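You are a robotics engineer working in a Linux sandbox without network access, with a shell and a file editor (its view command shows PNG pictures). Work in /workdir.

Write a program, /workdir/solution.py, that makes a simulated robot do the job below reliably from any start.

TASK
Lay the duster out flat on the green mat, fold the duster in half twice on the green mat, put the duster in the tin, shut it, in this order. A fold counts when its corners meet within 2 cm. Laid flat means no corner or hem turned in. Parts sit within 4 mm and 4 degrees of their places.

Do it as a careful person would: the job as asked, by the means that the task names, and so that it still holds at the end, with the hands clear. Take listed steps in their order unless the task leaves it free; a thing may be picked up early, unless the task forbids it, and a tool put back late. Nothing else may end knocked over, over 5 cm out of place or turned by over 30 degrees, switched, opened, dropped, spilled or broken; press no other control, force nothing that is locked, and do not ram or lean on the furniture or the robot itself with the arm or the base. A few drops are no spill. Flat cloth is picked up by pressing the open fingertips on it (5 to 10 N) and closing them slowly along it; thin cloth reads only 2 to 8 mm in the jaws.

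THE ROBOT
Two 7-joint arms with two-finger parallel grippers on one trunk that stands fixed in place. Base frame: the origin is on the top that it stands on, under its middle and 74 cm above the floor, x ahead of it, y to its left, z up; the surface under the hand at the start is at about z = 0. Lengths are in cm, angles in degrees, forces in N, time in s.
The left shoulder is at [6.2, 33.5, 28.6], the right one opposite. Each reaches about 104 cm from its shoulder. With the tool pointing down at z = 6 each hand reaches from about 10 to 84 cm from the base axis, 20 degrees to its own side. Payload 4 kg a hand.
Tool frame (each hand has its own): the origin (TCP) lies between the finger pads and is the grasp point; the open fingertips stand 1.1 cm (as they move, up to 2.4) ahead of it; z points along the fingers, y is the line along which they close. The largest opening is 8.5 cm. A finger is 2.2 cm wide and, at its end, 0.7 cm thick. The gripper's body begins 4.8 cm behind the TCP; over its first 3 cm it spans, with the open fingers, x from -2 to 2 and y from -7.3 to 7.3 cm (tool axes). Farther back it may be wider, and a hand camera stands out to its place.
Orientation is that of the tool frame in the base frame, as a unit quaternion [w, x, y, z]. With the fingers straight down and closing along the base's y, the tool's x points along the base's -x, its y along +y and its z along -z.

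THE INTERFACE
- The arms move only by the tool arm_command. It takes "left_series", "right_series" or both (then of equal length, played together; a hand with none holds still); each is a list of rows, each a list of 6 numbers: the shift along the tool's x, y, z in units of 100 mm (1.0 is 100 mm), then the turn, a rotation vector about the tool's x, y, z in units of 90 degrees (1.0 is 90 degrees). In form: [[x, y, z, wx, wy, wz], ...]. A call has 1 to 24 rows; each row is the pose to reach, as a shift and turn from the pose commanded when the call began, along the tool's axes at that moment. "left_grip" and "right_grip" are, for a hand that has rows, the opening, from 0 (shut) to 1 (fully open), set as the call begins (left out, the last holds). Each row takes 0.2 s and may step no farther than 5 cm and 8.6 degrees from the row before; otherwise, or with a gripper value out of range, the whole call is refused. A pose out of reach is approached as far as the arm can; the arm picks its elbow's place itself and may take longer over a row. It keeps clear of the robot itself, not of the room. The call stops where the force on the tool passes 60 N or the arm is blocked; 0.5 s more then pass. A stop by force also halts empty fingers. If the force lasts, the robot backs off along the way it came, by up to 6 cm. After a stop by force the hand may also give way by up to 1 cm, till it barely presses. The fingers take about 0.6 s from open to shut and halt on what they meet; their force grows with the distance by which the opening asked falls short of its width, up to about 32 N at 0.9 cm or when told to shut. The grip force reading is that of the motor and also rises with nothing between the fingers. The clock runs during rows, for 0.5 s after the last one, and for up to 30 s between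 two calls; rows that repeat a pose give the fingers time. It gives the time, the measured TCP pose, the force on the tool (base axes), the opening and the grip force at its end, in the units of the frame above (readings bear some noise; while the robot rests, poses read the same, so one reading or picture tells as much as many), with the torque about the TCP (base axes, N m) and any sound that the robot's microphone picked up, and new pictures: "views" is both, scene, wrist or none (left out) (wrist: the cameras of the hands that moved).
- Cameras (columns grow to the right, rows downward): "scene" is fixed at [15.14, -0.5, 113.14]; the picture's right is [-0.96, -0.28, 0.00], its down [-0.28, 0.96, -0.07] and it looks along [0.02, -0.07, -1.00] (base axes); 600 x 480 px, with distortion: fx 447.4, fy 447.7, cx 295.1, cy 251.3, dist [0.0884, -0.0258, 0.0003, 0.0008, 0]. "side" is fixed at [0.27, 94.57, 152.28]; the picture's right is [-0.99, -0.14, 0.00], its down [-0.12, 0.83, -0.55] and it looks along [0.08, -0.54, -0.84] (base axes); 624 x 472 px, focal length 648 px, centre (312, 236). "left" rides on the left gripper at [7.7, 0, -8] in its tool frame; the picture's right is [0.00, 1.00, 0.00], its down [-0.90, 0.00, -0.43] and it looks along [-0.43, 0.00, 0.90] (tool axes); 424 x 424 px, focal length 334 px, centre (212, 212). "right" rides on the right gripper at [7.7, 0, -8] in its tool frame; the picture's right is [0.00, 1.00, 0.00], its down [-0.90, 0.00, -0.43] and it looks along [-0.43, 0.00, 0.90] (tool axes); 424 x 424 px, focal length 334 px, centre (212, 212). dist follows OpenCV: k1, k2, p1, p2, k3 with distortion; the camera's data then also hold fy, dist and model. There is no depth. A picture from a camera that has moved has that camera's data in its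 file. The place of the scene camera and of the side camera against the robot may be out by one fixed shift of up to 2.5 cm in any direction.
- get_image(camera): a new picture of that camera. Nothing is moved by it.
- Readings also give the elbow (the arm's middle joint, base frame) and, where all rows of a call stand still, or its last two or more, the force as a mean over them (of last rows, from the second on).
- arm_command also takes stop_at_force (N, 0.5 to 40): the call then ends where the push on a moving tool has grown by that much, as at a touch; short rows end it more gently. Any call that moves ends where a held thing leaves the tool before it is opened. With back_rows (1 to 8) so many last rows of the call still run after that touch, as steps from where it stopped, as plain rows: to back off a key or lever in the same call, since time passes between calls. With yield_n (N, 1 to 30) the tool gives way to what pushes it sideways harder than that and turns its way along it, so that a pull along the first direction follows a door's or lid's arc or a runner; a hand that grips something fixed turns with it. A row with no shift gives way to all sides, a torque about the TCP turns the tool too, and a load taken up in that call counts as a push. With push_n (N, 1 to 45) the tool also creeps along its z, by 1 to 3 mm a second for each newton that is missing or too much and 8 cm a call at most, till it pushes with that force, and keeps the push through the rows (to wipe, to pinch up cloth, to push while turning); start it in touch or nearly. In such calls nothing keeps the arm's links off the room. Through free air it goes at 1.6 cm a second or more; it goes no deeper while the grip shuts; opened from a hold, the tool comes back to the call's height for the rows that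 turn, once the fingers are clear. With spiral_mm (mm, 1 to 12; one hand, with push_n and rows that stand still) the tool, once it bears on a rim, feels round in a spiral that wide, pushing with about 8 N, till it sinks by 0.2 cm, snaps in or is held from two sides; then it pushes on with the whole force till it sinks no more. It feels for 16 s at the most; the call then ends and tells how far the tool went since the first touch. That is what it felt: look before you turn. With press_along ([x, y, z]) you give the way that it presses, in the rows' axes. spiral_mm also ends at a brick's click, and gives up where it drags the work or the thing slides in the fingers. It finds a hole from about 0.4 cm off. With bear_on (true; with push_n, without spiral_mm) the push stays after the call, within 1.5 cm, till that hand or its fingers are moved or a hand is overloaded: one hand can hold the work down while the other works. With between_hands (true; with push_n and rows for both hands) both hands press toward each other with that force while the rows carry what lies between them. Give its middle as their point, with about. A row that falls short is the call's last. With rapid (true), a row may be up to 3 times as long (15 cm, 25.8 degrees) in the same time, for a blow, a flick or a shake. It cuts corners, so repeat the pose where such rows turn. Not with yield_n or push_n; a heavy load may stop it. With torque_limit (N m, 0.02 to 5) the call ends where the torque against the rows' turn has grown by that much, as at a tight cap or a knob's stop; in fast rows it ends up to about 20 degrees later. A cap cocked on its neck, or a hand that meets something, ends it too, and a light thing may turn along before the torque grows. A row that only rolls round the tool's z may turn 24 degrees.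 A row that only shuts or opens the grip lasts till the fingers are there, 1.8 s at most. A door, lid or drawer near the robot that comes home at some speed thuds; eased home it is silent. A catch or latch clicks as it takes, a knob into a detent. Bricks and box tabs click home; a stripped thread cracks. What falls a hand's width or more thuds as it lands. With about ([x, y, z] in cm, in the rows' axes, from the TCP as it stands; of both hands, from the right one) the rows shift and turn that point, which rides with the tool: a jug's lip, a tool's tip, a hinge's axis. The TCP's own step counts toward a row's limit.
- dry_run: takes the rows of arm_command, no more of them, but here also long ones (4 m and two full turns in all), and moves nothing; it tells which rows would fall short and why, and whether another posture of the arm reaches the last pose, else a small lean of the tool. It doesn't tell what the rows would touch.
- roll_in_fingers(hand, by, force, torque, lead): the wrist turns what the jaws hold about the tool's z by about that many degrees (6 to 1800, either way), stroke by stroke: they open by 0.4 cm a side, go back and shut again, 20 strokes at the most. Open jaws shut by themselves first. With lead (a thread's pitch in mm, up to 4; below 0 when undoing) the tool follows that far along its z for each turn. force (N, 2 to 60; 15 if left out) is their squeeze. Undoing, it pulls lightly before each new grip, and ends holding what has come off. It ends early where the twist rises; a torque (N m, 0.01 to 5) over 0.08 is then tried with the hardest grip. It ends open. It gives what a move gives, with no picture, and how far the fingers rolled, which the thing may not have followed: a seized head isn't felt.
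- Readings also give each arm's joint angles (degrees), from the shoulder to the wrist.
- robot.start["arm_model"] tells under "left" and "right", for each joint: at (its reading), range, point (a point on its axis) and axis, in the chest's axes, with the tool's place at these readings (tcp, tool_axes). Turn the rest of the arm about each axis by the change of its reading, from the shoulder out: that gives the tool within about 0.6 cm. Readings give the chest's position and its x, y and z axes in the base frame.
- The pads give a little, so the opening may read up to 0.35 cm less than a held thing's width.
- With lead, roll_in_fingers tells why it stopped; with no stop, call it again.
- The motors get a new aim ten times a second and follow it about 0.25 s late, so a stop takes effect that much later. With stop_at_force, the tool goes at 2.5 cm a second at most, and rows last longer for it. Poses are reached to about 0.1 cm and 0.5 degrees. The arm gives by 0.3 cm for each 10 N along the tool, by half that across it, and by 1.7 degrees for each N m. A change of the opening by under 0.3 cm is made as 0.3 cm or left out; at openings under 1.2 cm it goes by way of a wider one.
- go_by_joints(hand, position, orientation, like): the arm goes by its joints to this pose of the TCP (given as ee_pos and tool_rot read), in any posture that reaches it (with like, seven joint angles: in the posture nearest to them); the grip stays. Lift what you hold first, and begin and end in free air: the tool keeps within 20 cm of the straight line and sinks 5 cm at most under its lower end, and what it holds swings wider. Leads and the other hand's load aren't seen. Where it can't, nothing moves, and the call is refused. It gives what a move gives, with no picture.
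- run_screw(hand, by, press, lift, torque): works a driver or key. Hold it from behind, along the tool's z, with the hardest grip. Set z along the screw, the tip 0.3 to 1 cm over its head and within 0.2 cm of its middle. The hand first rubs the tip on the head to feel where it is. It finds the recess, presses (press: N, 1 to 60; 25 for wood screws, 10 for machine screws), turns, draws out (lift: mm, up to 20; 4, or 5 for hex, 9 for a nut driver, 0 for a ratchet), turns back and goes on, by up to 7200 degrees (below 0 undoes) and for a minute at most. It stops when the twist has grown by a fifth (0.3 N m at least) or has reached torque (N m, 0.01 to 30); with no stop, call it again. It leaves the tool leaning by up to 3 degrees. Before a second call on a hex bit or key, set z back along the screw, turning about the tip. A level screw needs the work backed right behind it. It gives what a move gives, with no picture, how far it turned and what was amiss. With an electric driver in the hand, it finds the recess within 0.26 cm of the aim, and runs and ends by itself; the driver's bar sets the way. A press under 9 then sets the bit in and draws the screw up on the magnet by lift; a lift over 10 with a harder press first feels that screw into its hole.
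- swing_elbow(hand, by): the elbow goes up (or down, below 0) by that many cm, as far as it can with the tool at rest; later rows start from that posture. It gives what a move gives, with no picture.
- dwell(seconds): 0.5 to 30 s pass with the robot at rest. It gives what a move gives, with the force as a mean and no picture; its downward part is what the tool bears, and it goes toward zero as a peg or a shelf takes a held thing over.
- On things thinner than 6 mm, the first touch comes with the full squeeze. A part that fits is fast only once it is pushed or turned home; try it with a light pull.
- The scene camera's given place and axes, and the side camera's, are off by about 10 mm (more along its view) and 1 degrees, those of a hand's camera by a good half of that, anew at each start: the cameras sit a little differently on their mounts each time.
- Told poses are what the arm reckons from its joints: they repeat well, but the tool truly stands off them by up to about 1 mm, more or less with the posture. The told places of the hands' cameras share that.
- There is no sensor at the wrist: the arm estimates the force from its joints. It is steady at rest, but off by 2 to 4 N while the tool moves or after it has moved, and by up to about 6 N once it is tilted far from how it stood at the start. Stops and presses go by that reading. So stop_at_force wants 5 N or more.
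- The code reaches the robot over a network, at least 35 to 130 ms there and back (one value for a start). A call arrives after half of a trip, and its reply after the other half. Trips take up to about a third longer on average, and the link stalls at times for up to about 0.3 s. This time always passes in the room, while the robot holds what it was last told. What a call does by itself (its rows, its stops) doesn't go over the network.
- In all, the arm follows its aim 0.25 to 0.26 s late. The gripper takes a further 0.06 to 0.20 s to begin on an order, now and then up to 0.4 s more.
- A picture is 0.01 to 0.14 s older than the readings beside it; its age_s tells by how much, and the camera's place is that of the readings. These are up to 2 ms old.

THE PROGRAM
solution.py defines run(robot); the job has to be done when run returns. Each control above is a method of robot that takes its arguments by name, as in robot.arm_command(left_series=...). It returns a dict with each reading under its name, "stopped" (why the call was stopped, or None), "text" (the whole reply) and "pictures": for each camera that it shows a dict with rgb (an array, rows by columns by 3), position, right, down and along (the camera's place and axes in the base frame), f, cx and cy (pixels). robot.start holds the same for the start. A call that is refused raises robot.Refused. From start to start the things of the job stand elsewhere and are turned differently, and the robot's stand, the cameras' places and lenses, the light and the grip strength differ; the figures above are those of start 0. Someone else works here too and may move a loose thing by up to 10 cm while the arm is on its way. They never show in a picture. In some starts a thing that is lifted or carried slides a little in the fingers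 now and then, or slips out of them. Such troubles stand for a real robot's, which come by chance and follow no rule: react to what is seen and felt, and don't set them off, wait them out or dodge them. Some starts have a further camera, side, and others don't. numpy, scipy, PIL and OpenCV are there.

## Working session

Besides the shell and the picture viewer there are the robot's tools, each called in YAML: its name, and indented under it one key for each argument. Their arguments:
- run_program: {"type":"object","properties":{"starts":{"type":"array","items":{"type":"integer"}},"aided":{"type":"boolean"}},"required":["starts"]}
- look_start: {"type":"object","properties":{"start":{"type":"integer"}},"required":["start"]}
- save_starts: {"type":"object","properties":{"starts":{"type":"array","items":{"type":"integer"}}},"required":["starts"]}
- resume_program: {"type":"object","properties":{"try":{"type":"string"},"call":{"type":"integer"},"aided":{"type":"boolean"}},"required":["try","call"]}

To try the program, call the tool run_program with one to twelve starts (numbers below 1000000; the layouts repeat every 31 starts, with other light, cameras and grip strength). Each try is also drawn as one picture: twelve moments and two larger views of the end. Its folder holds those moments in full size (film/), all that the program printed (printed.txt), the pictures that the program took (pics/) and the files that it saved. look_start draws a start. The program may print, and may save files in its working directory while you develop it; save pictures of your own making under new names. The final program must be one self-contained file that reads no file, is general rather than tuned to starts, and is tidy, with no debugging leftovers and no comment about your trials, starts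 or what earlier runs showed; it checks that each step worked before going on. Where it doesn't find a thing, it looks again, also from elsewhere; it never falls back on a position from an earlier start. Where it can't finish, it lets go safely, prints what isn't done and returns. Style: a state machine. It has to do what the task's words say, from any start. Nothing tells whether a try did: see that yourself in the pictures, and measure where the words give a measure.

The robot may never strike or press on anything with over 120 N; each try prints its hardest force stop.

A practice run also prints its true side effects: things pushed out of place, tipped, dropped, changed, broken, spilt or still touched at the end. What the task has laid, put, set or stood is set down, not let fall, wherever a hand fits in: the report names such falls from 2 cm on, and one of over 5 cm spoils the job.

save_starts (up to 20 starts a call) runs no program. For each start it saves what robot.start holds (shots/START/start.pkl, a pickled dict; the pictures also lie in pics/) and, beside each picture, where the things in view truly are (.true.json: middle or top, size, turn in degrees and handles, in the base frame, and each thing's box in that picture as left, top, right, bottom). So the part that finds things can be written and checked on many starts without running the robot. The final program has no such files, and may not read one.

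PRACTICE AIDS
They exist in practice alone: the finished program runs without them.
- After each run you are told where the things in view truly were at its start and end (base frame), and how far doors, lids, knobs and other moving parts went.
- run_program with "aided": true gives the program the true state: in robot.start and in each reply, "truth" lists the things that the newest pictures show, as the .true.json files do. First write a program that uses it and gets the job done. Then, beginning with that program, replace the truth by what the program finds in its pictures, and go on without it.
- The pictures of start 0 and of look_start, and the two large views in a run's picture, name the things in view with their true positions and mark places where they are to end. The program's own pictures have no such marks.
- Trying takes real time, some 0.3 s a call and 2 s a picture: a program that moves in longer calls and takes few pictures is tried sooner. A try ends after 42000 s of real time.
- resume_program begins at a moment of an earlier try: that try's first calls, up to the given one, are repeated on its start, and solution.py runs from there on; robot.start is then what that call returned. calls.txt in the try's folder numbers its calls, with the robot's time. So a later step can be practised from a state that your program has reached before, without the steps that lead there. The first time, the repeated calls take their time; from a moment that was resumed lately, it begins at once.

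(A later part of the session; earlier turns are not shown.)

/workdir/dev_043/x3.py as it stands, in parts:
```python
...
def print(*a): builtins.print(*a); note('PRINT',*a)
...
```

View /workdir/m.png

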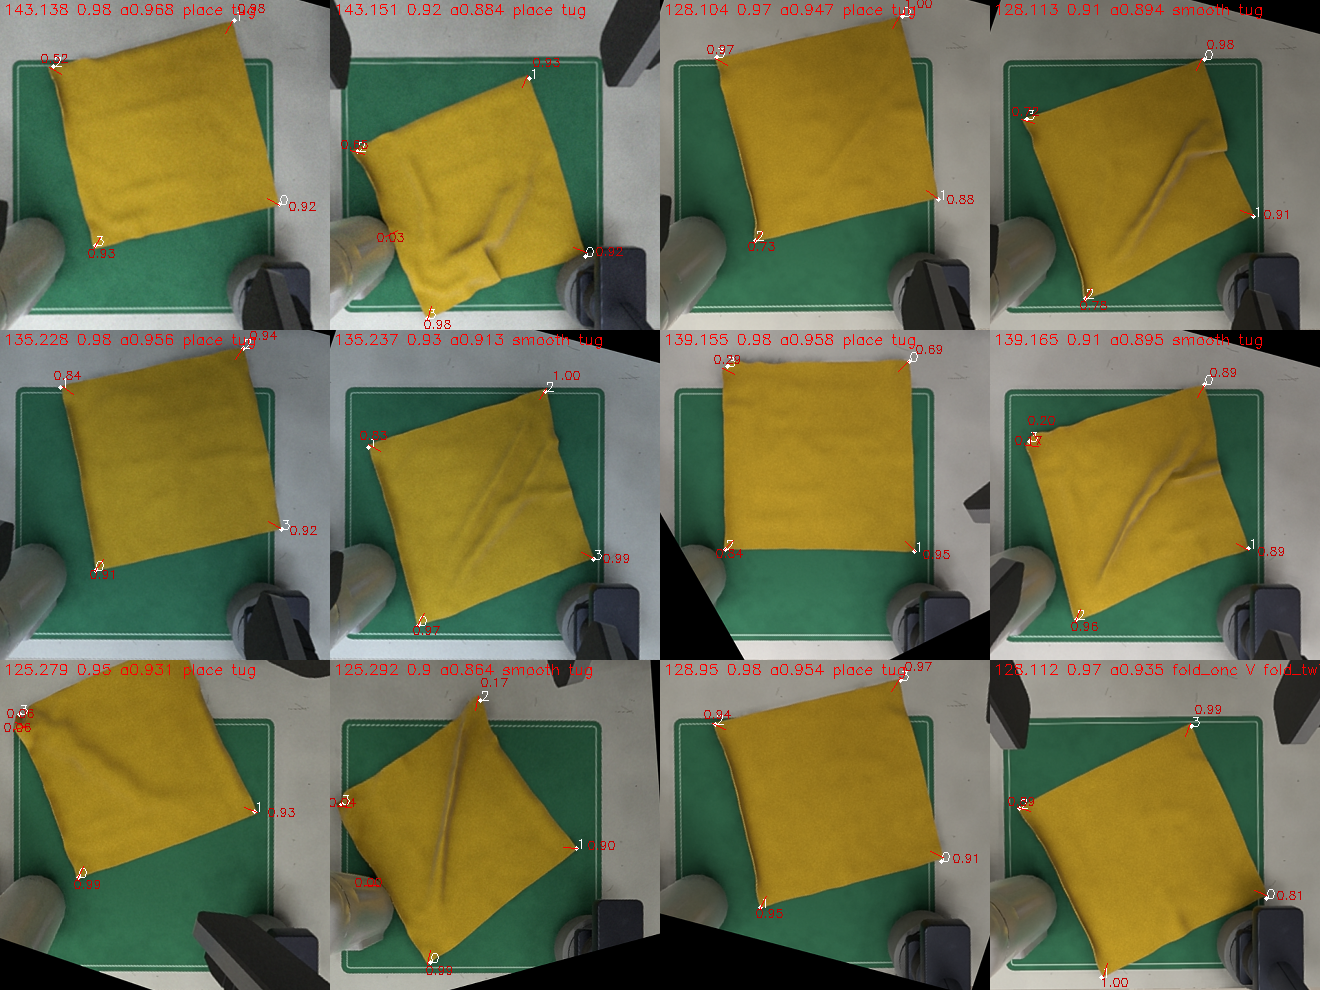

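```bash
cd /workdir && cat t19.py; python3 t19.py 042 | cut -c1-220; for r in 038 039 040; do python3 t18.py $r | cut -c1-200; done; grep -n "FLIP_ASIDE, FLIP_SHORT =\|^FLIP_" dev_038/fold.py dev_039/fold.py dev_040/fold.py
```

```text
# corner offsets (against the mean of the two lowest layers) per stage
import sys,glob,re,ast,numpy as np
np.set_printoptions(precision=1,suppress=True,floatmode='fixed',sign=' ')
for d in sorted(glob.glob(f'runs/{sys.argv[1]}_start*'),key=lambda s:int(s.split('start')[-1])):
    st=None; out=[]; order=None; pend=False; S=''; yaw=None
    for l in open(d+'/log.txt'):
        if l.startswith('STATE'): st=l.split()[1]; pend=True
        if l.startswith('>> V aside') and not S: S=l.split()[3]+'/'+l.split()[5]
        if l.startswith('>> S'): S+=' '+l[3:].strip()
        if l.startswith('    B tin ['): tin=np.array(ast.literal_eval(l[l.index('['):l.index(']')+1])); ty=float(l.split(']')[1].split()[0])
        if l.startswith('    T'):
            T=np.array(ast.literal_eval(l[6:l.index(' top')]))
            if st=='fold_once' and order is None and T[:,0].max()>25: pass
            if st=='spread' or (st=='fold_once' and False): F=T
            if pend and st=='fold_twice':
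                near=np.argsort(T[:,1])[:2]; far=np.argsort(T[:,1])[2:]
                o=[near[np.argmin(T[near,2])],near[np.argmax(T[near,2])],far[np.argmax(T[far,2])],far[np.argmin(T[far,2])]]
                order=o; out.append('f1 '+str((T[o[1]]-T[o[0]])[:2])+str((T[o[2]]-T[o[3]])[:2])); pend=False
            if pend and st in('check_folds','check_tin') and order:
                pend=False; P=T[order]; D=np.linalg.norm(P[:,None]-P,axis=-1).max(); R=P-P[3]
                if st=='check_tin':
                    c=P[:,:2].mean(0)-tin[:2]; a=np.degrees(np.arctan2(c[1],c[0]))-135; a=ty+90*round((a-ty)/90); a=np.radians(a)
                    R[:,:2]=R[:,:2]@np.array([[np.cos(a),-np.sin(a)],[np.sin(a),np.cos(a)]]); b=(P[3,:2]-tin[:2])@np.array([[np.cos(a),-np.sin(a)],[np.sin(a),np.cos(a)]])
                out.append(f'{st[6:9]} {D:.1f} '+''.join(str(r[:2]) for r in R[:3])+(f' z{R[:3,2].max():.1f}' if st!='check_tin' else ' at'+str(b)))
    print(d[14:].ljust(3),S.ljust(12),' | '.join(out))
125 0.9/3.6      f1 [-0.3  1.3][-0.6 -1.7]
126 1.3/3.2 S1   f1 [ 0.2 -0.3][-0.2 -0.3] | fol 1.6 [-0.6 -0.4][ 0.4  0.8][ 0.0 -0.6] z0.3 | tin 3.2 [-1.0  1.9][-0.2  3.2][-0.6  1.4] at[-6.0  1.5]
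128 0.3/3.6 S0   f1 [ 0.1 -0.4][ 0.0 -0.5] | fol 2.5 [-1.4  0.0][ 0.1  1.7][-0.2 -0.8] z0.4 | tin 3.9 [-2.0 -1.0][-1.0  0.7][-2.2 -3.0] at[-6.3  5.3]
129 0.9/3.6 S1   f1 [ 0.3 -0.1][ 0.1 -0.3] | fol 2.2 [ 0.2  1.0][ 0.4  1.9][ 0.1 -0.3] z0.2 | tin 2.5 [ 0.0  1.0][ 0.5  2.2][-0.1 -0.2] at[-7.5  4.2] | tin 2.5 [ 0.0  1.0][ 0.5  2.2][-0.1 -0.2] at[-7.5  4.2]
135 1.3/3.2 S0   f1 [ 0.0  0.3][ 0.3 -0.4] | fol 2.4 [-0.2  0.2][ 0.8  1.5][-0.1 -0.7] z0.3 | tin 2.5 [-0.4  0.8][ 0.5  2.2][-0.2 -0.1] at[-6.7  4.5]
139 0.3/3.6      f1 [ 0.6 -0.3][-0.5  1.1]
140 0.9/3.6 S0   f1 [ 0.4 -0.4][-0.2 -0.6] | fol 3.1 [-0.1  0.8][ 0.5  2.2][-0.2 -0.8] z0.2 | tin 5.1 [-1.5 -2.4][-1.1 -1.0][-2.3 -4.5] at[-6.6  7.3]
141 1.3/3.2 S1   f1 [ 0.1 -0.1][ 0.0 -0.3] | fol 1.8 [-0.4  0.5][ 0.6  1.3][-0.1 -0.4] z0.4 | tin 3.0 [-0.4  0.9][ 0.9  2.4][-0.3 -0.4] at[-6.6  5.3]
143 0.3/3.6 S0   f1 [ 0.3 -0.2][-0.2 -0.1] | fol 1.7 [-1.0  0.7][-0.6  1.4][-0.1 -0.2] z0.8 | tin 2.3 [-0.6  0.6][-0.1  1.9][-0.4 -0.4] at[-6.7  5.4]
144 0.9/3.6 S1   f1 [ 0.2 -0.2][ 0.0 -0.2] | fol 2.3 [ 0.0  1.2][ 0.4  2.0][ 0.1 -0.3] z0.2 | tin 2.2 [-0.0  1.2][ 0.1  2.0][-0.3 -0.3] at[-7.3  4.8] | tin 2.2 [-0.0  1.2][ 0.1  2.0][-0.3 -0.3] at[-7.3  4.8] | tin 2.2 [-
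145 1.3/3.2 S0   f1 [ 0.1 -0.2][-0.1 -0.4] | fol 2.2 [-0.5  0.0][ 0.6  1.3][-0.1 -0.7] z1.2 | tin 1.9 [-1.1 -0.4][-0.2  1.2][-0.3 -0.5] at[-7.4  5.1]
146 0.3/3.6 S1   f1 [ 0.1 -0.2][-0.1  0.3] | fol 1.2 [-0.4  0.1][ 0.1  0.9][-0.1 -0.1] z1.0
runs/038_start0
  flat@99 0.97 z[0.3, 0.8, 1.1, 1.2]
  f1@126 [0.5 0.9]
     pinch  True w0.24
  check_folds@161 max4.3 xy4.2 z[1.6, 0.6, 1.6, 1.1] top2.8
  S1
     pinch  True w0.96
  check_tin@201 max2.3 xy2.3 z[0.8, 0.5, 0.7, 0.6] top2.7
runs/038_start3
  flat@98 0.98 z[0.3, 0.3, 1.0, 0.3]
  f1@125 [0.5 1.2]
     pinch  True w0.2
  check_folds@160 max1.6 xy1.6 z[0.9, 1.2, 0.7, 0.3] top1.9
  S0
     pinch  True w1.04
  check_tin@197 max1.5 xy1.4 z[1.2, 1.6, 1.0, 0.7] top2.0
  check_tin@213 max1.6 xy1.5 z[1.2, 1.6, 1.0, 0.7] top2.0
runs/038_start6
  flat@132 0.99 z[0.3, 1.0, 1.0, 0.3]
  f1@159 [0.5 1. ]
     pinch  False w0.0
     pinch  False w0.0
     pinch  False w0.0
  PRINT fold_twice: the duster does not come into the fingers
  f1@213 [0.4 1. ]
  PRINT START OVER
runs/038_start7
  flat@99 0.98 z[0.3, 0.3, 0.7, 0.3]
  f1@126 [0.1 0.5]
     pinch  True w0.16
  check_folds@161 max1.6 xy1.6 z[1.0, 1.1, 0.5, 0.3] top2.8
  S0
     pinch  True w0.97
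  check_tin@198 max2.5 xy2.5 z[1.0, 1.1, 0.9, 0.6] top2.5
runs/038_start8
  flat@134 0.98 z[0.3, 1.1, 1.2, 1.7]
  f1@161 [0.8 1.7]
     pinch  False w0.0
     pinch  True w0.14
  check_folds@209 max2.5 xy2.5 z[1.1, 0.8, 1.2, 0.3] top2.1
  S0
     pinch  True w1.04
  check_tin@246 max2.7 xy2.5 z[1.6, 1.8, 1.4, 0.8] top2.9
runs/038_start9
  flat@99 0.97 z[0.3, 0.7, 1.0, 1.3]
  f1@126 [0.7 1.2]
     pinch  True w0.19
  PRINT fold_twice: the duster slipped out of the fingers
  f1@161 [1.3 4.1]
  PRINT START OVER
runs/038_start10
  flat@109 0.98 z[0.7, 0.3, 1.0, 0.4]
  f1@136 [0.3 0.8]
     pinch  True w0.21
  check_folds@171 max2.0 xy1.5 z[1.8, 1.7, 0.6, 0.5] top2.3
  S2
     pinch  True w0.25
     pinch  scooped w2.39
  check_tin@219 max1.6 xy1.3 z[1.9, 2.0, 0.9, 0.7] top2.4
runs/038_start12
  flat@112 0.98 z[0.3, 1.0, 1.0, 0.3]
  f1@139 [0.4 0.8]
     pinch  True w0.15
  check_folds@174 max1.9 xy1.8 z[0.9, 0.8, 0.6, 0.5] top2.1
  S0
     pinch  True w0.95
  check_tin@212 max2.7 xy2.6 z[1.1, 0.9, 0.9, 0.6] top2.5
runs/038_start13
  flat@202 0.98 z[0.3, 1.8, 0.8, 0.5]
  f1@230 [0.5 0.7]
     pinch  False w0.0
     pinch  False w0.0
     pinch  False w0.0
  PRINT fold_twice: the duster does not come into the fingers
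  f1@285 [0.7 0.7]
  PRINT START OVER
runs/038_start14
  flat@101 0.98 z[0.3, 0.3, 0.9, 0.3]
  f1@128 [0.2 1. ]
     pinch  True w0.21
  check_folds@163 max1.3 xy1.3 z[0.8, 0.7, 0.6, 0.3] top2.1
  S1
     pinch  True w0.59
  check_tin@203 max1.2 xy1.2 z[1.2, 1.2, 0.9, 0.7] top2.9
runs/038_start18
  flat@122 0.98 z[1.2, 1.0, 1.0, 0.9]
  f1@149 [0.9 1.1]
     pinch  True w0.16
  check_folds@184 max3.4 xy2.2 z[3.1, 0.3, 0.4, 0.3] top3.1
  S2
     pinch  True w0.19
     pinch  scooped w2.4
  check_tin@231 max4.3 xy4.3 z[0.7, 0.5, 0.5, 0.5] top4.0
  check_tin@245 max4.3 xy4.3 z[0.7, 0.5, 0.5, 0.5] top4.0
runs/038_start26
  flat@101 0.97 z[0.3, 0.3, 0.9, 0.3]
  f1@128 [0.2 0.7]
     pinch  True w0.2
  PRINT fold_twice: the duster's edge does not come between the fingers
  f1@165 [0.5 0.8]
  PRINT START OVER
runs/039_start0
  flat@99 0.98 z[0.3, 0.7, 1.3, 1.3]
  V aside 10.0 layers 0.21
  f1@126 [0.4 1. ]
     pinch  True w0.96
  check_folds@159 max2.4 xy2.4 z[1.7, 1.2, 1.6, 1.1] top2.2
  V aside 10.0 layers 0.21
  S0
     pinch  True w0.72
  check_tin@196 max2.5 xy2.5 z[1.6, 1.2, 1.4, 1.1] top2.3
runs/039_start3
  flat@101 0.97 z[0.3, 0.9, 0.9, 0.9]
  V aside 10.0 layers 0.25
  f1@128 [0.7 1. ]
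     pinch  True w0.24
  check_folds@161 max2.5 xy2.5 z[0.4, 0.3, 0.5, 0.3] top2.2
  V aside 10.0 layers 0.25
  S2
     pinch  True w0.24
     pinch  True w0.2
     pinch  True w0.4
     pinch  scooped 0.32 w2.4
  check_tin@248 max7.4 xy7.4 z[0.6, 0.6, 0.6, 0.6] top6.5
runs/039_start6
  flat@109 0.99 z[0.3, 0.9, 0.9, 0.3]
  V aside 10.0 layers 0.25
  f1@136 [0.8 1.3]
     pinch  True w0.99
  check_folds@169 max2.3 xy2.3 z[0.8, 0.3, 0.6, 0.4] top2.0
  V aside 10.0 layers 0.25
  S0
     pinch  True w1.09
  check_tin@208 max1.6 xy1.6 z[0.8, 0.5, 0.6, 0.5] top2.8
runs/039_start7
  flat@99 0.98 z[0.3, 0.8, 0.8, 0.3]
  V aside 9.0 layers 0.21
  f1@126 [0.5 0.8]
     pinch  True w0.23
  check_folds@159 max2.5 xy2.5 z[0.3, 0.3, 0.6, 0.4] top2.1
  V aside 9.0 layers 0.21
  S2
     pinch  True w0.23
     pinch  True w0.27
     pinch  scooped 0.39 w2.42
  check_tin@221 max3.8 xy3.8 z[0.5, 0.5, 0.5, 0.5] top4.6
runs/039_start8
  flat@100 0.98 z[0.6, 0.3, 1.3, 0.6]
  V aside 9.0 layers 0.25
  f1@127 [0.6 0.9]
     pinch  True w0.25
  check_folds@160 max2.1 xy2.0 z[0.7, 1.0, 0.5, 0.3] top2.1
  V aside 9.0 layers 0.25
  S0
     pinch  True w0.65
  check_tin@197 max3.4 xy3.4 z[1.0, 1.3, 0.8, 0.8] top3.0
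runs/039_start9
  flat@112 0.98 z[0.4, 1.0, 0.9, 0.3]
  V aside 9.0 layers 0.25
  f1@139 [0.8 0.8]
     pinch  True w0.24
  check_folds@172 max2.4 xy2.4 z[0.3, 0.3, 0.6, 0.4] top2.0
  V aside 9.0 layers 0.25
  S2
     pinch  True w0.49
     pinch  scooped 0.32 w2.4
  check_tin@221 max7.1 xy7.1 z[0.5, 0.5, 0.5, 0.5] top4.8
runs/039_start10
  flat@98 0.98 z[0.6, 0.3, 0.9, 0.3]
  V aside 9.0 layers 0.21
  f1@125 [0.4 0.5]
     pinch  True w0.25
  check_folds@158 max2.7 xy2.7 z[0.9, 0.3, 0.5, 0.4] top2.1
  V aside 9.0 layers 0.21
  S0
     pinch  True w0.68
  check_tin@195 max3.2 xy3.2 z[0.9, 0.6, 0.7, 0.7] top2.3
runs/039_start12
  flat@112 0.98 z[0.4, 0.8, 1.1, 0.3]
  V aside 10.0 layers 0.25
  f1@139 [0.6 1.1]
     pinch  True w0.25
  check_folds@172 max2.3 xy2.3 z[0.3, 0.3, 0.5, 0.3] top2.1
  V aside 10.0 layers 0.25
  S0
     pinch  True w0.6
  check_tin@209 max2.5 xy2.5 z[0.5, 0.5, 0.7, 0.5] top2.3
runs/039_start13
  flat@210 0.98 z[1.1, 0.4, 0.5, 0.3]
  V aside 10.0 layers 0.21
  f1@237 [0.7 0.8]
     pinch  True w0.92
  check_folds@273 max2.6 xy2.6 z[0.5, 0.5, 0.3, 0.3] top2.2
  V aside 10.0 layers 0.21
  S2
     pinch  True w0.24
     pinch  True w0.52
     pinch  scooped 0.36 w2.44
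runs/039_start14
  flat@101 0.98 z[0.7, 0.7, 0.9, 0.3]
  V aside 9.0 layers 0.25
  f1@128 [0.9 0.9]
     pinch  True w0.24
  check_folds@161 max2.8 xy2.8 z[0.7, 0.3, 0.5, 0.3] top1.8
  V aside 9.0 layers 0.25
  S2
     pinch  True w0.32
     pinch  scooped 0.35 w2.45
  check_tin@211 max4.3 xy4.3 z[1.0, 0.7, 0.6, 0.6] top3.7
runs/039_start18
  flat@100 0.98 z[1.1, 0.9, 0.9, 0.4]
  V aside 10.0 layers 0.25
  f1@127 [0.9 1. ]
     pinch  True w0.24
  check_folds@160 max2.4 xy2.4 z[1.1, 0.3, 0.4, 0.3] top2.1
  V aside 10.0 layers 0.25
  S2
     pinch  True w0.32
     pinch  scooped 0.4 w2.4
  check_tin@209 max4.3 xy4.3 z[1.3, 0.5, 0.5, 0.5] top3.6
runs/039_start26
  flat@137 0.99 z[0.3, 0.3, 1.0, 0.3]
  V aside 9.0 layers 0.25
  f1@164 [0.6 2.1]
     pinch  True w0.2
  check_folds@199 max3.9 xy3.9 z[0.6, 0.7, 0.8, 0.6] top2.8
  V aside 9.0 layers 0.25
  S0
     pinch  True w0.59
  check_tin@236 max4.6 xy4.6 z[1.5, 1.6, 1.2, 0.7] top3.4
runs/040_start125
  flat@185 0.98 z[0.4, 0.1, 1.6, 1.7]
  V aside 10.0 layers 0.5
  f1@212 [0.7 2.2]
     pinch  True w0.28
  check_folds@245 max3.0 xy3.0 z[1.4, 0.4, 0.8, 0.3] top2.0
  V aside 10.0 layers 0.5
  S0
     pinch  True w1.0
  check_tin@283 max17.0 xy16.9 z[0.9, 1.2, 0.1, 2.5] top6.6
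  PRINT START OVER
runs/040_start126
  flat@100 0.98 z[0.3, 0.7, 1.0, 0.5]
  V aside 10.0 layers 0.5
  f1@127 [1.5 3.3]
     pinch  True w0.91
  check_folds@160 max2.4 xy2.4 z[0.7, 0.8, 0.7, 0.6] top3.8
  V aside 10.0 layers 0.5
  S1
     pinch  True w0.47
  check_tin@201 max2.5 xy2.5 z[1.1, 1.0, 0.9, 0.6] top3.5
runs/040_start128
  flat@108 0.98 z[0.5, 1.0, 1.1, 0.3]
  V aside 10.0 layers 0.5
  f1@135 [1.3 1.5]
     pinch  True w0.24
  check_folds@168 max1.8 xy1.7 z[1.2, 0.7, 0.6, 0.4] top3.8
  V aside 10.0 layers 0.5
  S0
     pinch  True w0.6
  check_tin@205 max2.6 xy2.6 z[1.3, 1.1, 1.0, 0.6] top2.9
  check_tin@218 max2.6 xy2.6 z[1.3, 1.1, 1.0, 0.6] top2.9
runs/040_start129
  flat@104 0.98 z[0.3, 1.0, 0.9, 0.3]
  V aside 10.0 layers 0.5
  f1@131 [0.6 0.7]
     pinch  True w0.28
  check_folds@164 max2.2 xy2.1 z[0.9, 1.3, 0.8, 0.9] top2.7
  V aside 10.0 layers 0.5
  S1
     pinch  True w0.81
  check_tin@203 max2.4 xy2.4 z[0.9, 1.1, 0.8, 0.8] top2.5
runs/040_start135
  flat@101 0.98 z[0.3, 0.3, 1.0, 0.8]
  V aside 10.0 layers 0.5
  f1@128 [0.2 1.2]
     pinch  True w0.24
  check_folds@161 max2.2 xy2.1 z[0.5, 1.0, 0.4, 0.3] top2.5
  V aside 10.0 layers 0.5
  S0
     pinch  True w1.09
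  check_tin@198 max2.6 xy2.5 z[0.7, 1.1, 0.7, 0.5] top3.1
runs/040_start139
  PRINT spread: the duster does not come into the fingers
  PRINT spread: the duster does not come into the fingers
runs/040_start140
  flat@139 0.98 z[1.2, 1.3, 0.5, 0.3]
  V aside 10.0 layers 0.5
  f1@166 [1.4 1.7]
     pinch  True w0.89
  check_folds@199 max2.9 xy2.7 z[0.6, 0.6, 1.2, 0.3] top3.4
  V aside 10.0 layers 0.5
  S0
     pinch  True w0.36
     pinch  True w0.4
  check_tin@253 max2.4 xy2.3 z[1.1, 0.9, 1.4, 0.5] top4.2
runs/040_start141
  flat@102 0.98 z[0.3, 1.0, 0.9, 0.3]
  V aside 10.0 layers 0.5
  f1@129 [0.8 0.9]
     pinch  True w0.22
  check_folds@162 max2.1 xy2.1 z[0.8, 0.5, 0.5, 0.3] top2.5
  V aside 10.0 layers 0.5
  S1
     pinch  True w0.78
  check_tin@201 max3.2 xy3.1 z[1.0, 0.9, 0.7, 0.5] top2.8
  check_tin@213 max3.2 xy3.1 z[1.0, 0.9, 0.7, 0.5] top2.8
runs/040_start143
  flat@113 0.95 z[0.5, 0.5, 1.4, 0.3]
  V aside 10.0 layers 0.5
  f1@140 [0.4 0.9]
     pinch  True w0.25
  check_folds@173 max2.7 xy2.6 z[0.6, 1.1, 0.5, 0.3] top3.6
  V aside 10.0 layers 0.5
  S0
     pinch  True w0.56
  check_tin@219 max3.0 xy3.0 z[1.0, 1.5, 0.9, 0.5] top2.4
  check_tin@232 max3.0 xy3.0 z[1.0, 1.5, 0.9, 0.5] top2.4
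  check_tin@243 max3.0 xy3.0 z[1.0, 1.5, 0.9, 0.5] top2.4
  check_tin@257 max3.0 xy3.0 z[1.0, 1.5, 0.9, 0.5] top2.4
runs/040_start144
  flat@112 0.98 z[0.3, 0.8, 0.8, 0.3]
  V aside 10.0 layers 0.5
  f1@139 [0.7 0.7]
     pinch  True w0.24
  check_folds@172 max3.1 xy3.1 z[0.3, 0.6, 0.5, 0.3] top2.0
  V aside 10.0 layers 0.5
  S1
     pinch  True w0.52
  check_tin@211 max3.0 xy3.0 z[0.7, 0.9, 0.7, 0.6] top2.6
  check_tin@221 max3.0 xy3.0 z[0.7, 0.9, 0.7, 0.6] top2.6
runs/040_start145
  flat@252 0.98 z[0.7, 2.8, 1.3, 0.9]
  V aside 10.0 layers 0.5
  f1@279 [0.7 1.1]
     pinch  True w0.26
  check_folds@312 max2.5 xy2.4 z[0.9, 0.3, 0.5, 0.3] top3.7
  V aside 10.0 layers 0.5
  S0
     pinch  True w0.36
     pinch  True w0.53
runs/040_start146
  flat@100 0.98 z[0.5, 0.8, 1.2, 0.3]
  V aside 10.0 layers 0.5
  f1@127 [0.9 0.9]
     pinch  True w0.25
  check_folds@160 max2.0 xy1.9 z[1.7, 1.0, 1.0, 0.9] top2.3
  V aside 10.0 layers 0.5
  S1
     pinch  True w1.15
  check_tin@199 max2.3 xy2.3 z[1.4, 1.0, 0.9, 0.6] top2.0
  check_tin@212 max2.3 xy2.3 z[1.4, 1.0, 0.9, 0.6] top2.0
dev_038/fold.py:10:FLIP_PATH = ((0.03, 0.12, -39), (0.18, 0.3, -25), (0.5, 0.41, -5), (0.75, 0.35, 8), (0.92, 0.2, 12), (1, 0.05, 13))
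dev_038/fold.py:12:FLIP_STROKE = ((1.2, 2.0, 8), (2.7, 1.6, 2), (5.5, 1.3, 0))
dev_039/fold.py:10:FLIP_PATH = ((0.03, 0.12, -39), (0.18, 0.3, -25), (0.5, 0.41, -5), (0.75, 0.35, 8), (0.95, 0.2, 12), (1, 0.05, 13))
dev_039/fold.py:12:FLIP_STROKE = ((-0.5, 2.0, 8), (1.0, 1.7, 2), (3.8, 1.5, 0), (3.8, 5, 0), (0, 12, 0))
dev_039/fold.py:14:FLIP_ASIDE, FLIP_SHORT = 10.0, 2.5
dev_040/fold.py:10:FLIP_PATH = ((0.03, 0.12, -39), (0.18, 0.3, -25), (0.5, 0.41, -5), (0.75, 0.35, 8), (0.95, 0.2, 12), (1, 0.05, 13))
dev_040/fold.py:12:FLIP_STROKE = ((-0.5, 2.0, 8), (1.0, 1.7, 2), (3.8, 1.5, 0), (3.8, 5, 0), (0, 12, 0))
dev_040/fold.py:14:FLIP_ASIDE, FLIP_SHORT = 10.0, 3.6
```

```bash
cd /workdir && cat > t24.py <<'E'
# list lays: tips, pinch kinds, widths, result
import sys,re,glob
import numpy as np
for R in sys.argv[1:]:
  for run in sorted(glob.glob(f'runs/{R}_start*')):
    T=None;pend=None;n=0;w={};k=0
    for l in open(run+'/log.txt'):
        m=re.match(r'(\d+) \w+ t=',l)
        if m: n=int(m[1])
        m=re.match(r'    ([lr]) \[.* w (\S+)',l)
        if m: w[m[1]]=m[2]
        if l.startswith('    T'):
            m=re.match(r'    T (\[\[.*?\]\]) top (\S+) open (\S+)',l); T=(np.array(eval(m[1])),float(m[2]),m[3])
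        if l.startswith('>> lay'):
            k+=1
            tips=re.findall(r'(left|right):Tip\(\[(\S+), (\S+)\] (\S+) q(\S+)\)',l); al=re.search(r'along(\S+)',l)[1]
            s=''
            for h,x,y,a,q in tips:
                d=np.linalg.norm(T[0][:,:2]-[float(x),float(y)],axis=1); s+=f' {h[0]}:q{q} c{d.argmin()}:{d.min():.1f}'
            pend=[n,f'#{k} {T[2]} al{al}'+s]
        if pend and l.startswith('>> take') and 'Tip' in l: pend[1]+=' '+('C' if '1.70 4.00' in l or '[1.7' in l else 'T')
        if pend and l.startswith('>> stretch'): pend[1]+=f" w{w['l']}/{w['r']}"
        if l.startswith('== find_duster') and pend:
            c=T[0]; d=[np.linalg.norm(c[0,:2]-c[2,:2]),np.linalg.norm(c[1,:2]-c[3,:2])]
            print((run[5:8]+run[14:]).ljust(6),pend[0],n,pend[1],'->',T[2],'d%.0f/%.0f'%tuple(d),'' if float(T[2])>.955 and min(d)>36.5 else 'BAD'); pend=None
E
python3 t24.py 039 040 042 043; grep -m2 ">> take" runs/043_start125/log.txt
```

```text
0390   55 89 #1 0.57 al16 l:q0.99 c2:0.1 r:q0.94 c1:0.1 T C C w0.24/0.24 -> 0.98 d39/38 
03910  54 88 #1 0.61 al16 l:q0.97 c2:0.1 r:q0.90 c1:0.2 T C C w0.21/0.25 -> 0.98 d39/39 
03912  66 100 #1 0.71 al24 l:q1.00 c2:0.1 r:q0.96 c1:0.1 T C C w0.25/0.25 -> 0.99 d38/39 
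03913  79 113 #1 0.73 al26 l:q0.96 c2:0.2 r:q0.88 c1:0.4 T C C w0.24/0.24 -> 0.68 d33/22 BAD
03913  113 147 #2 0.68 al51 l:q0.94 c3:9.4 r:q0.99 c0:0.1 T C C w0.28/0.15 -> 0.74 d35/30 BAD
03913  147 181 #3 0.74 al-43 l:q0.90 c1:0.3 r:q0.98 c0:0.1 T C C w0.24/0.24 -> 0.96 d39/37 
03914  55 91 #1 0.73 al27 l:q0.99 c2:0.1 r:q0.96 c1:0.2 T C C w0.24/0.24 -> 0.98 d39/39 
03918  56 90 #1 0.75 al26 l:q0.97 c2:0.1 r:q0.97 c1:0.2 T C C w0.24/0.24 -> 0.98 d39/39 
03926  57 91 #1 0.65 al15 l:q0.98 c2:0.3 r:q0.97 c1:0.4 T C C w0.23/0.23 -> 0.99 d38/37 
0393   55 91 #1 0.77 al24 l:q0.99 c2:0.2 r:q0.95 c1:0.3 T C C w0.24/0.24 -> 0.97 d38/39 
0396   55 89 #1 0.6 al6 l:q0.97 c2:0.0 r:q0.96 c1:0.1 T C C w0.2/0.23 -> 0.99 d39/38 
0397   55 89 #1 0.67 al13 l:q0.97 c2:0.2 r:q0.95 c1:0.3 T C C w0.2/0.2 -> 0.98 d39/38 
0398   56 90 #1 0.69 al14 l:q0.95 c2:0.2 r:q0.94 c1:0.2 T C C w0.25/0.25 -> 0.98 d38/38 
0399   66 102 #1 0.7 al24 l:q0.96 c2:0.2 r:q0.93 c1:0.2 T C C w0.19/0.19 -> 0.98 d38/39 
040125 55 91 #1 0.61 al4 l:q0.88 c2:3.4 r:q0.94 c1:0.4 T C C w0.16/0.24 -> 0.73 d28/33 BAD
040125 91 129 #2 0.73 al51 l:q0.96 c2:0.2 r:q0.84 c0:0.4 T T C w0.28/0.24 -> 0.48 d32/5 BAD
040125 129 166 #3 0.48 al55 l:q0.97 c2:0.1 r:q0.85 c1:0.3 T T T w0.24/0.12 -> 0.9 d39/35 BAD
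040126 56 90 #1 0.52 al19 l:q0.92 c2:0.2 r:q0.98 c1:0.3 T C C w0.25/0.25 -> 0.98 d38/39 
040128 60 94 #1 0.72 al26 l:q0.93 c2:0.4 r:q0.94 c1:0.1 T C C w0.24/0.24 -> 0.99 d38/39 
040129 56 90 #1 0.72 al18 l:q0.99 c2:0.3 r:q0.97 c1:0.3 T C C w0.25/0.25 -> 0.98 d39/37 
040135 57 91 #1 0.53 al6 l:q0.98 c2:0.1 r:q0.96 c1:0.2 T C C w0.24/0.24 -> 0.96 d38/38 
040139 55 98 #1 0.47 al-12 l:q0.99 c2:0.2 r:q0.79 c1:0.1 T C -> 0.49 d14/24 BAD
040139 98 132 #2 0.49 al102 l:q0.75 c3:3.5 r:q0.98 c2:0.1 T T T w0.2/0.2 -> 0.85 d37/31 BAD
040139 197 230 #3 0.81 al35 l:q0.91 c0:0.3 r:q0.95 c1:0.2 T C C w0.2/0.2 -> 0.97 d39/33 BAD
040139 253 294 #4 0.96 al103 l:q0.91 c0:0.2 r:q0.11 c3:3.2 T T -> 0.95 d38/33 BAD
040139 346 380 #5 0.97 al20 l:q0.99 c0:0.0 r:q0.96 c1:0.5 T C C w0.2/0.16 -> 0.95 d37/34 BAD
040140 56 91 #1 0.56 al118 l:q0.90 c3:0.3 r:q1.00 c2:5.2 T C C w0.33/0.4 -> 0.77 d31/27 BAD
040140 91 125 #2 0.77 al10 l:q0.95 c0:0.4 r:q0.96 c1:0.2 T C C w0.23/0.23 -> 0.98 d38/38 
040141 56 92 #1 0.61 al6 l:q0.99 c2:0.3 r:q0.92 c1:0.1 T C C w0.3/0.22 -> 0.98 d39/39 
040143 55 91 #1 0.69 al35 l:q0.91 c2:0.4 r:q0.93 c1:0.2 T C C w0.25/0.25 -> 0.89 d38/34 BAD
040144 66 100 #1 0.72 al20 l:q0.99 c2:0.1 r:q0.97 c1:0.4 T C C w0.24/0.24 -> 0.98 d39/39 
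040145 56 90 #1 0.75 al23 l:q0.94 c2:0.2 r:q0.94 c1:0.5 T C C w0.23/0.2 -> 0.94 d38/34 BAD
040145 207 243 #2 0.98 al111 l:q0.99 c2:0.2 r:q0.97 c3:0.2 T C C w0.2/0.23 -> 0.97 d38/37 
040146 56 90 #1 0.69 al20 l:q0.92 c2:0.1 r:q0.96 c1:0.1 T C C w0.19/0.25 -> 0.98 d39/38 
042125 55 91 #1 0.57 al4 l:q0.90 c2:3.3 r:q0.93 c1:0.4 T C C w0.2/0.24 -> 0.71 d25/34 BAD
042125 91 127 #2 0.71 al48 l:q0.67 c2:2.0 r:q0.84 c0:0.4 T T C w0.76/0.24 -> 0.54 d33/12 BAD
042125 127 172 #3 0.54 al56 l:q1.00 c2:0.1 r:q0.92 c1:0.1 T T T w0.2/0.24 -> 0.82 d36/35 BAD
042126 65 101 #1 0.51 al17 l:q0.98 c2:0.2 r:q0.90 c1:0.3 T C C w0.25/0.25 -> 0.98 d38/38 
042128 59 95 #1 0.72 al25 l:q0.98 c2:0.3 r:q0.93 c1:0.1 T C C w0.24/0.24 -> 0.98 d39/39 
042129 56 90 #1 0.76 al19 l:q0.99 c2:0.2 r:q0.97 c1:0.4 T C C w0.25/0.25 -> 0.98 d39/39 
042135 64 100 #1 0.52 al2 l:q0.96 c2:0.1 r:q0.93 c1:0.1 T C C w0.24/0.24 -> 0.97 d38/38 
042139 65 98 #1 0.41 al33 l:q0.98 c3:0.1 r:q0.93 c1:7.5 T C C w0.23/0.23 -> 0.57 d15/30 BAD
042139 98 134 #2 0.57 al64 l:q0.57 c3:0.8 r:q0.98 c2:0.1 T C C w0.2/0.2 -> 0.97 d39/35 BAD
042140 56 92 #1 0.7 al22 l:q0.98 c2:0.4 r:q0.95 c1:0.2 T C C w0.23/0.23 -> 0.98 d39/39 
042141 56 90 #1 0.64 al12 l:q0.98 c2:0.2 r:q0.92 c1:0.2 T C C w0.22/0.22 -> 0.98 d38/39 
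042143 55 89 #1 0.68 al33 l:q0.94 c2:0.4 r:q0.92 c1:0.1 T C C w0.25/0.25 -> 0.97 d39/38 
042144 67 101 #1 0.61 al14 l:q0.98 c2:0.1 r:q0.91 c1:0.3 T C C w0.24/0.24 -> 0.98 d39/39 
042145 55 89 #1 0.75 al23 l:q0.97 c2:0.2 r:q0.95 c1:0.6 T C C w0.23/0.2 -> 0.98 d38/39 
042146 56 92 #1 0.69 al20 l:q0.90 c2:0.1 r:q0.96 c1:0.1 T C C w0.19/0.25 -> 0.98 d39/38 
043125 56 95 #1 0.61 al11 l:q0.96 c2:3.6 r:q0.95 c1:0.4 T C C w0.24/0.24 -> 0.83 d32/35 BAD
043125 105 138 #2 0.75 al18 l:q0.22 c3:0.2 r:q0.99 c0:0.3 T C T w0.2/0.2 -> 0.8 d33/32 BAD
043125 138 176 #3 0.8 al15 l:q0.83 c2:2.7 r:q0.95 c1:0.1 T C C w0.24/0.24 -> 0.83 d31/35 BAD
043125 226 259 #4 0.85 al17 l:q0.70 c3:0.2 r:q0.82 c0:0.2 T C C w0.24/0.16 -> 0.96 d38/36 BAD
043126 57 91 #1 0.48 al19 l:q0.98 c2:0.2 r:q0.93 c1:0.3 T C C w0.25/0.25 -> 0.97 d37/38 
043128 65 104 #1 0.76 al116 l:q0.52 c3:0.3 r:q0.95 c2:0.2 T C C w0.24/0.28 -> 0.97 d39/38 
043129 58 92 #1 0.78 al22 l:q0.98 c2:0.0 r:q0.98 c1:0.2 T C C w0.25/0.25 -> 0.98 d39/39 
043135 69 117 #1 0.54 al6 l:q0.95 c2:0.1 r:q0.83 c1:0.2 T C C w0.2/0.2 -> 0.92 d38/29 BAD
043135 128 165 #2 0.89 al96 l:q0.73 c2:0.5 r:q0.97 c3:0.1 T C C w0.2/0.24 -> 0.89 d32/35 BAD
043135 195 228 #3 0.91 al20 l:q0.94 c1:0.1 r:q0.96 c0:0.4 T C C w0.24/0.24 -> 0.98 d39/38 
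043139 58 93 #1 0.41 al-6 l:q0.29 c2:0.1 r:q0.95 c1:0.2 T C T w0.23/0.23 -> 0.97 d35/38 BAD
043140 57 93 #1 0.74 al20 l:q0.99 c2:0.3 r:q0.97 c1:0.3 T C C w0.23/0.23 -> 0.98 d39/39 
043141 69 103 #1 0.63 al14 l:q0.97 c2:0.2 r:q0.94 c1:0.2 T C C w0.22/0.22 -> 0.98 d39/39 
043143 56 90 #1 0.72 al35 l:q0.93 c2:0.4 r:q0.93 c1:0.2 T C C w0.25/0.25 -> 0.89 d38/37 BAD
043143 103 138 #2 0.78 al92 l:q0.99 c2:0.3 r:q1.00 c3:0.4 T C C w0.25/0.28 -> 0.98 d39/38 
043144 67 102 #1 0.72 al28 l:q0.99 c2:0.0 r:q0.96 c1:0.4 T C C w0.24/0.24 -> 0.96 d38/38 
043145 58 94 #1 0.76 al22 l:q0.96 c2:0.2 r:q0.93 c1:0.6 T C C w0.23/0.26 -> 0.98 d39/39 
043146 57 97 #1 0.49 al68 l:q0.93 c3:3.1 r:q0.94 c1:0.1 T T C w0.31/0.19 -> 0.47 d4/29 BAD
043146 97 132 #2 0.47 al-40 l:q0.97 c2:0.2 r:q0.84 c1:1.0 T T T w0.15/0.4 -> 0.81 d31/34 BAD
043146 155 207 #3 0.77 al101 l:q0.91 c1:2.8 r:q0.93 c0:2.3 T C C w0.25/0.28 -> 0.91 d38/33 BAD
043146 239 272 #4 0.94 al14 l:q0.99 c2:0.2 r:q0.25 c3:0.3 T T C w0.19/0.19 -> 0.95 d37/32 BAD
>> take [. left [9.1, -6.0, 0.7, -51.4, 12.5, -15.6] Tip([7.3, -3.6] -51 q0.45) [3.00 3.60 7.50 0 0.00 0.00]]
>> take [Pair(c0.7 along11 {left:Tip([37.0, 9.2] 151 q0.96) right:Tip([14.1, 4.9] 53 q0.95)} {left:[32.0, 9.1, 0.3, 15.8, -1.9, -0.5] right:[18.8, 6.9, 0.3, 188.5, 2.0, 0.3]})]
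```

```bash
cd /workdir && A=22,12,27 python3 st.py 220 8 040_start139:55-400 043_start146:57-320
```

```text
(no output)
```

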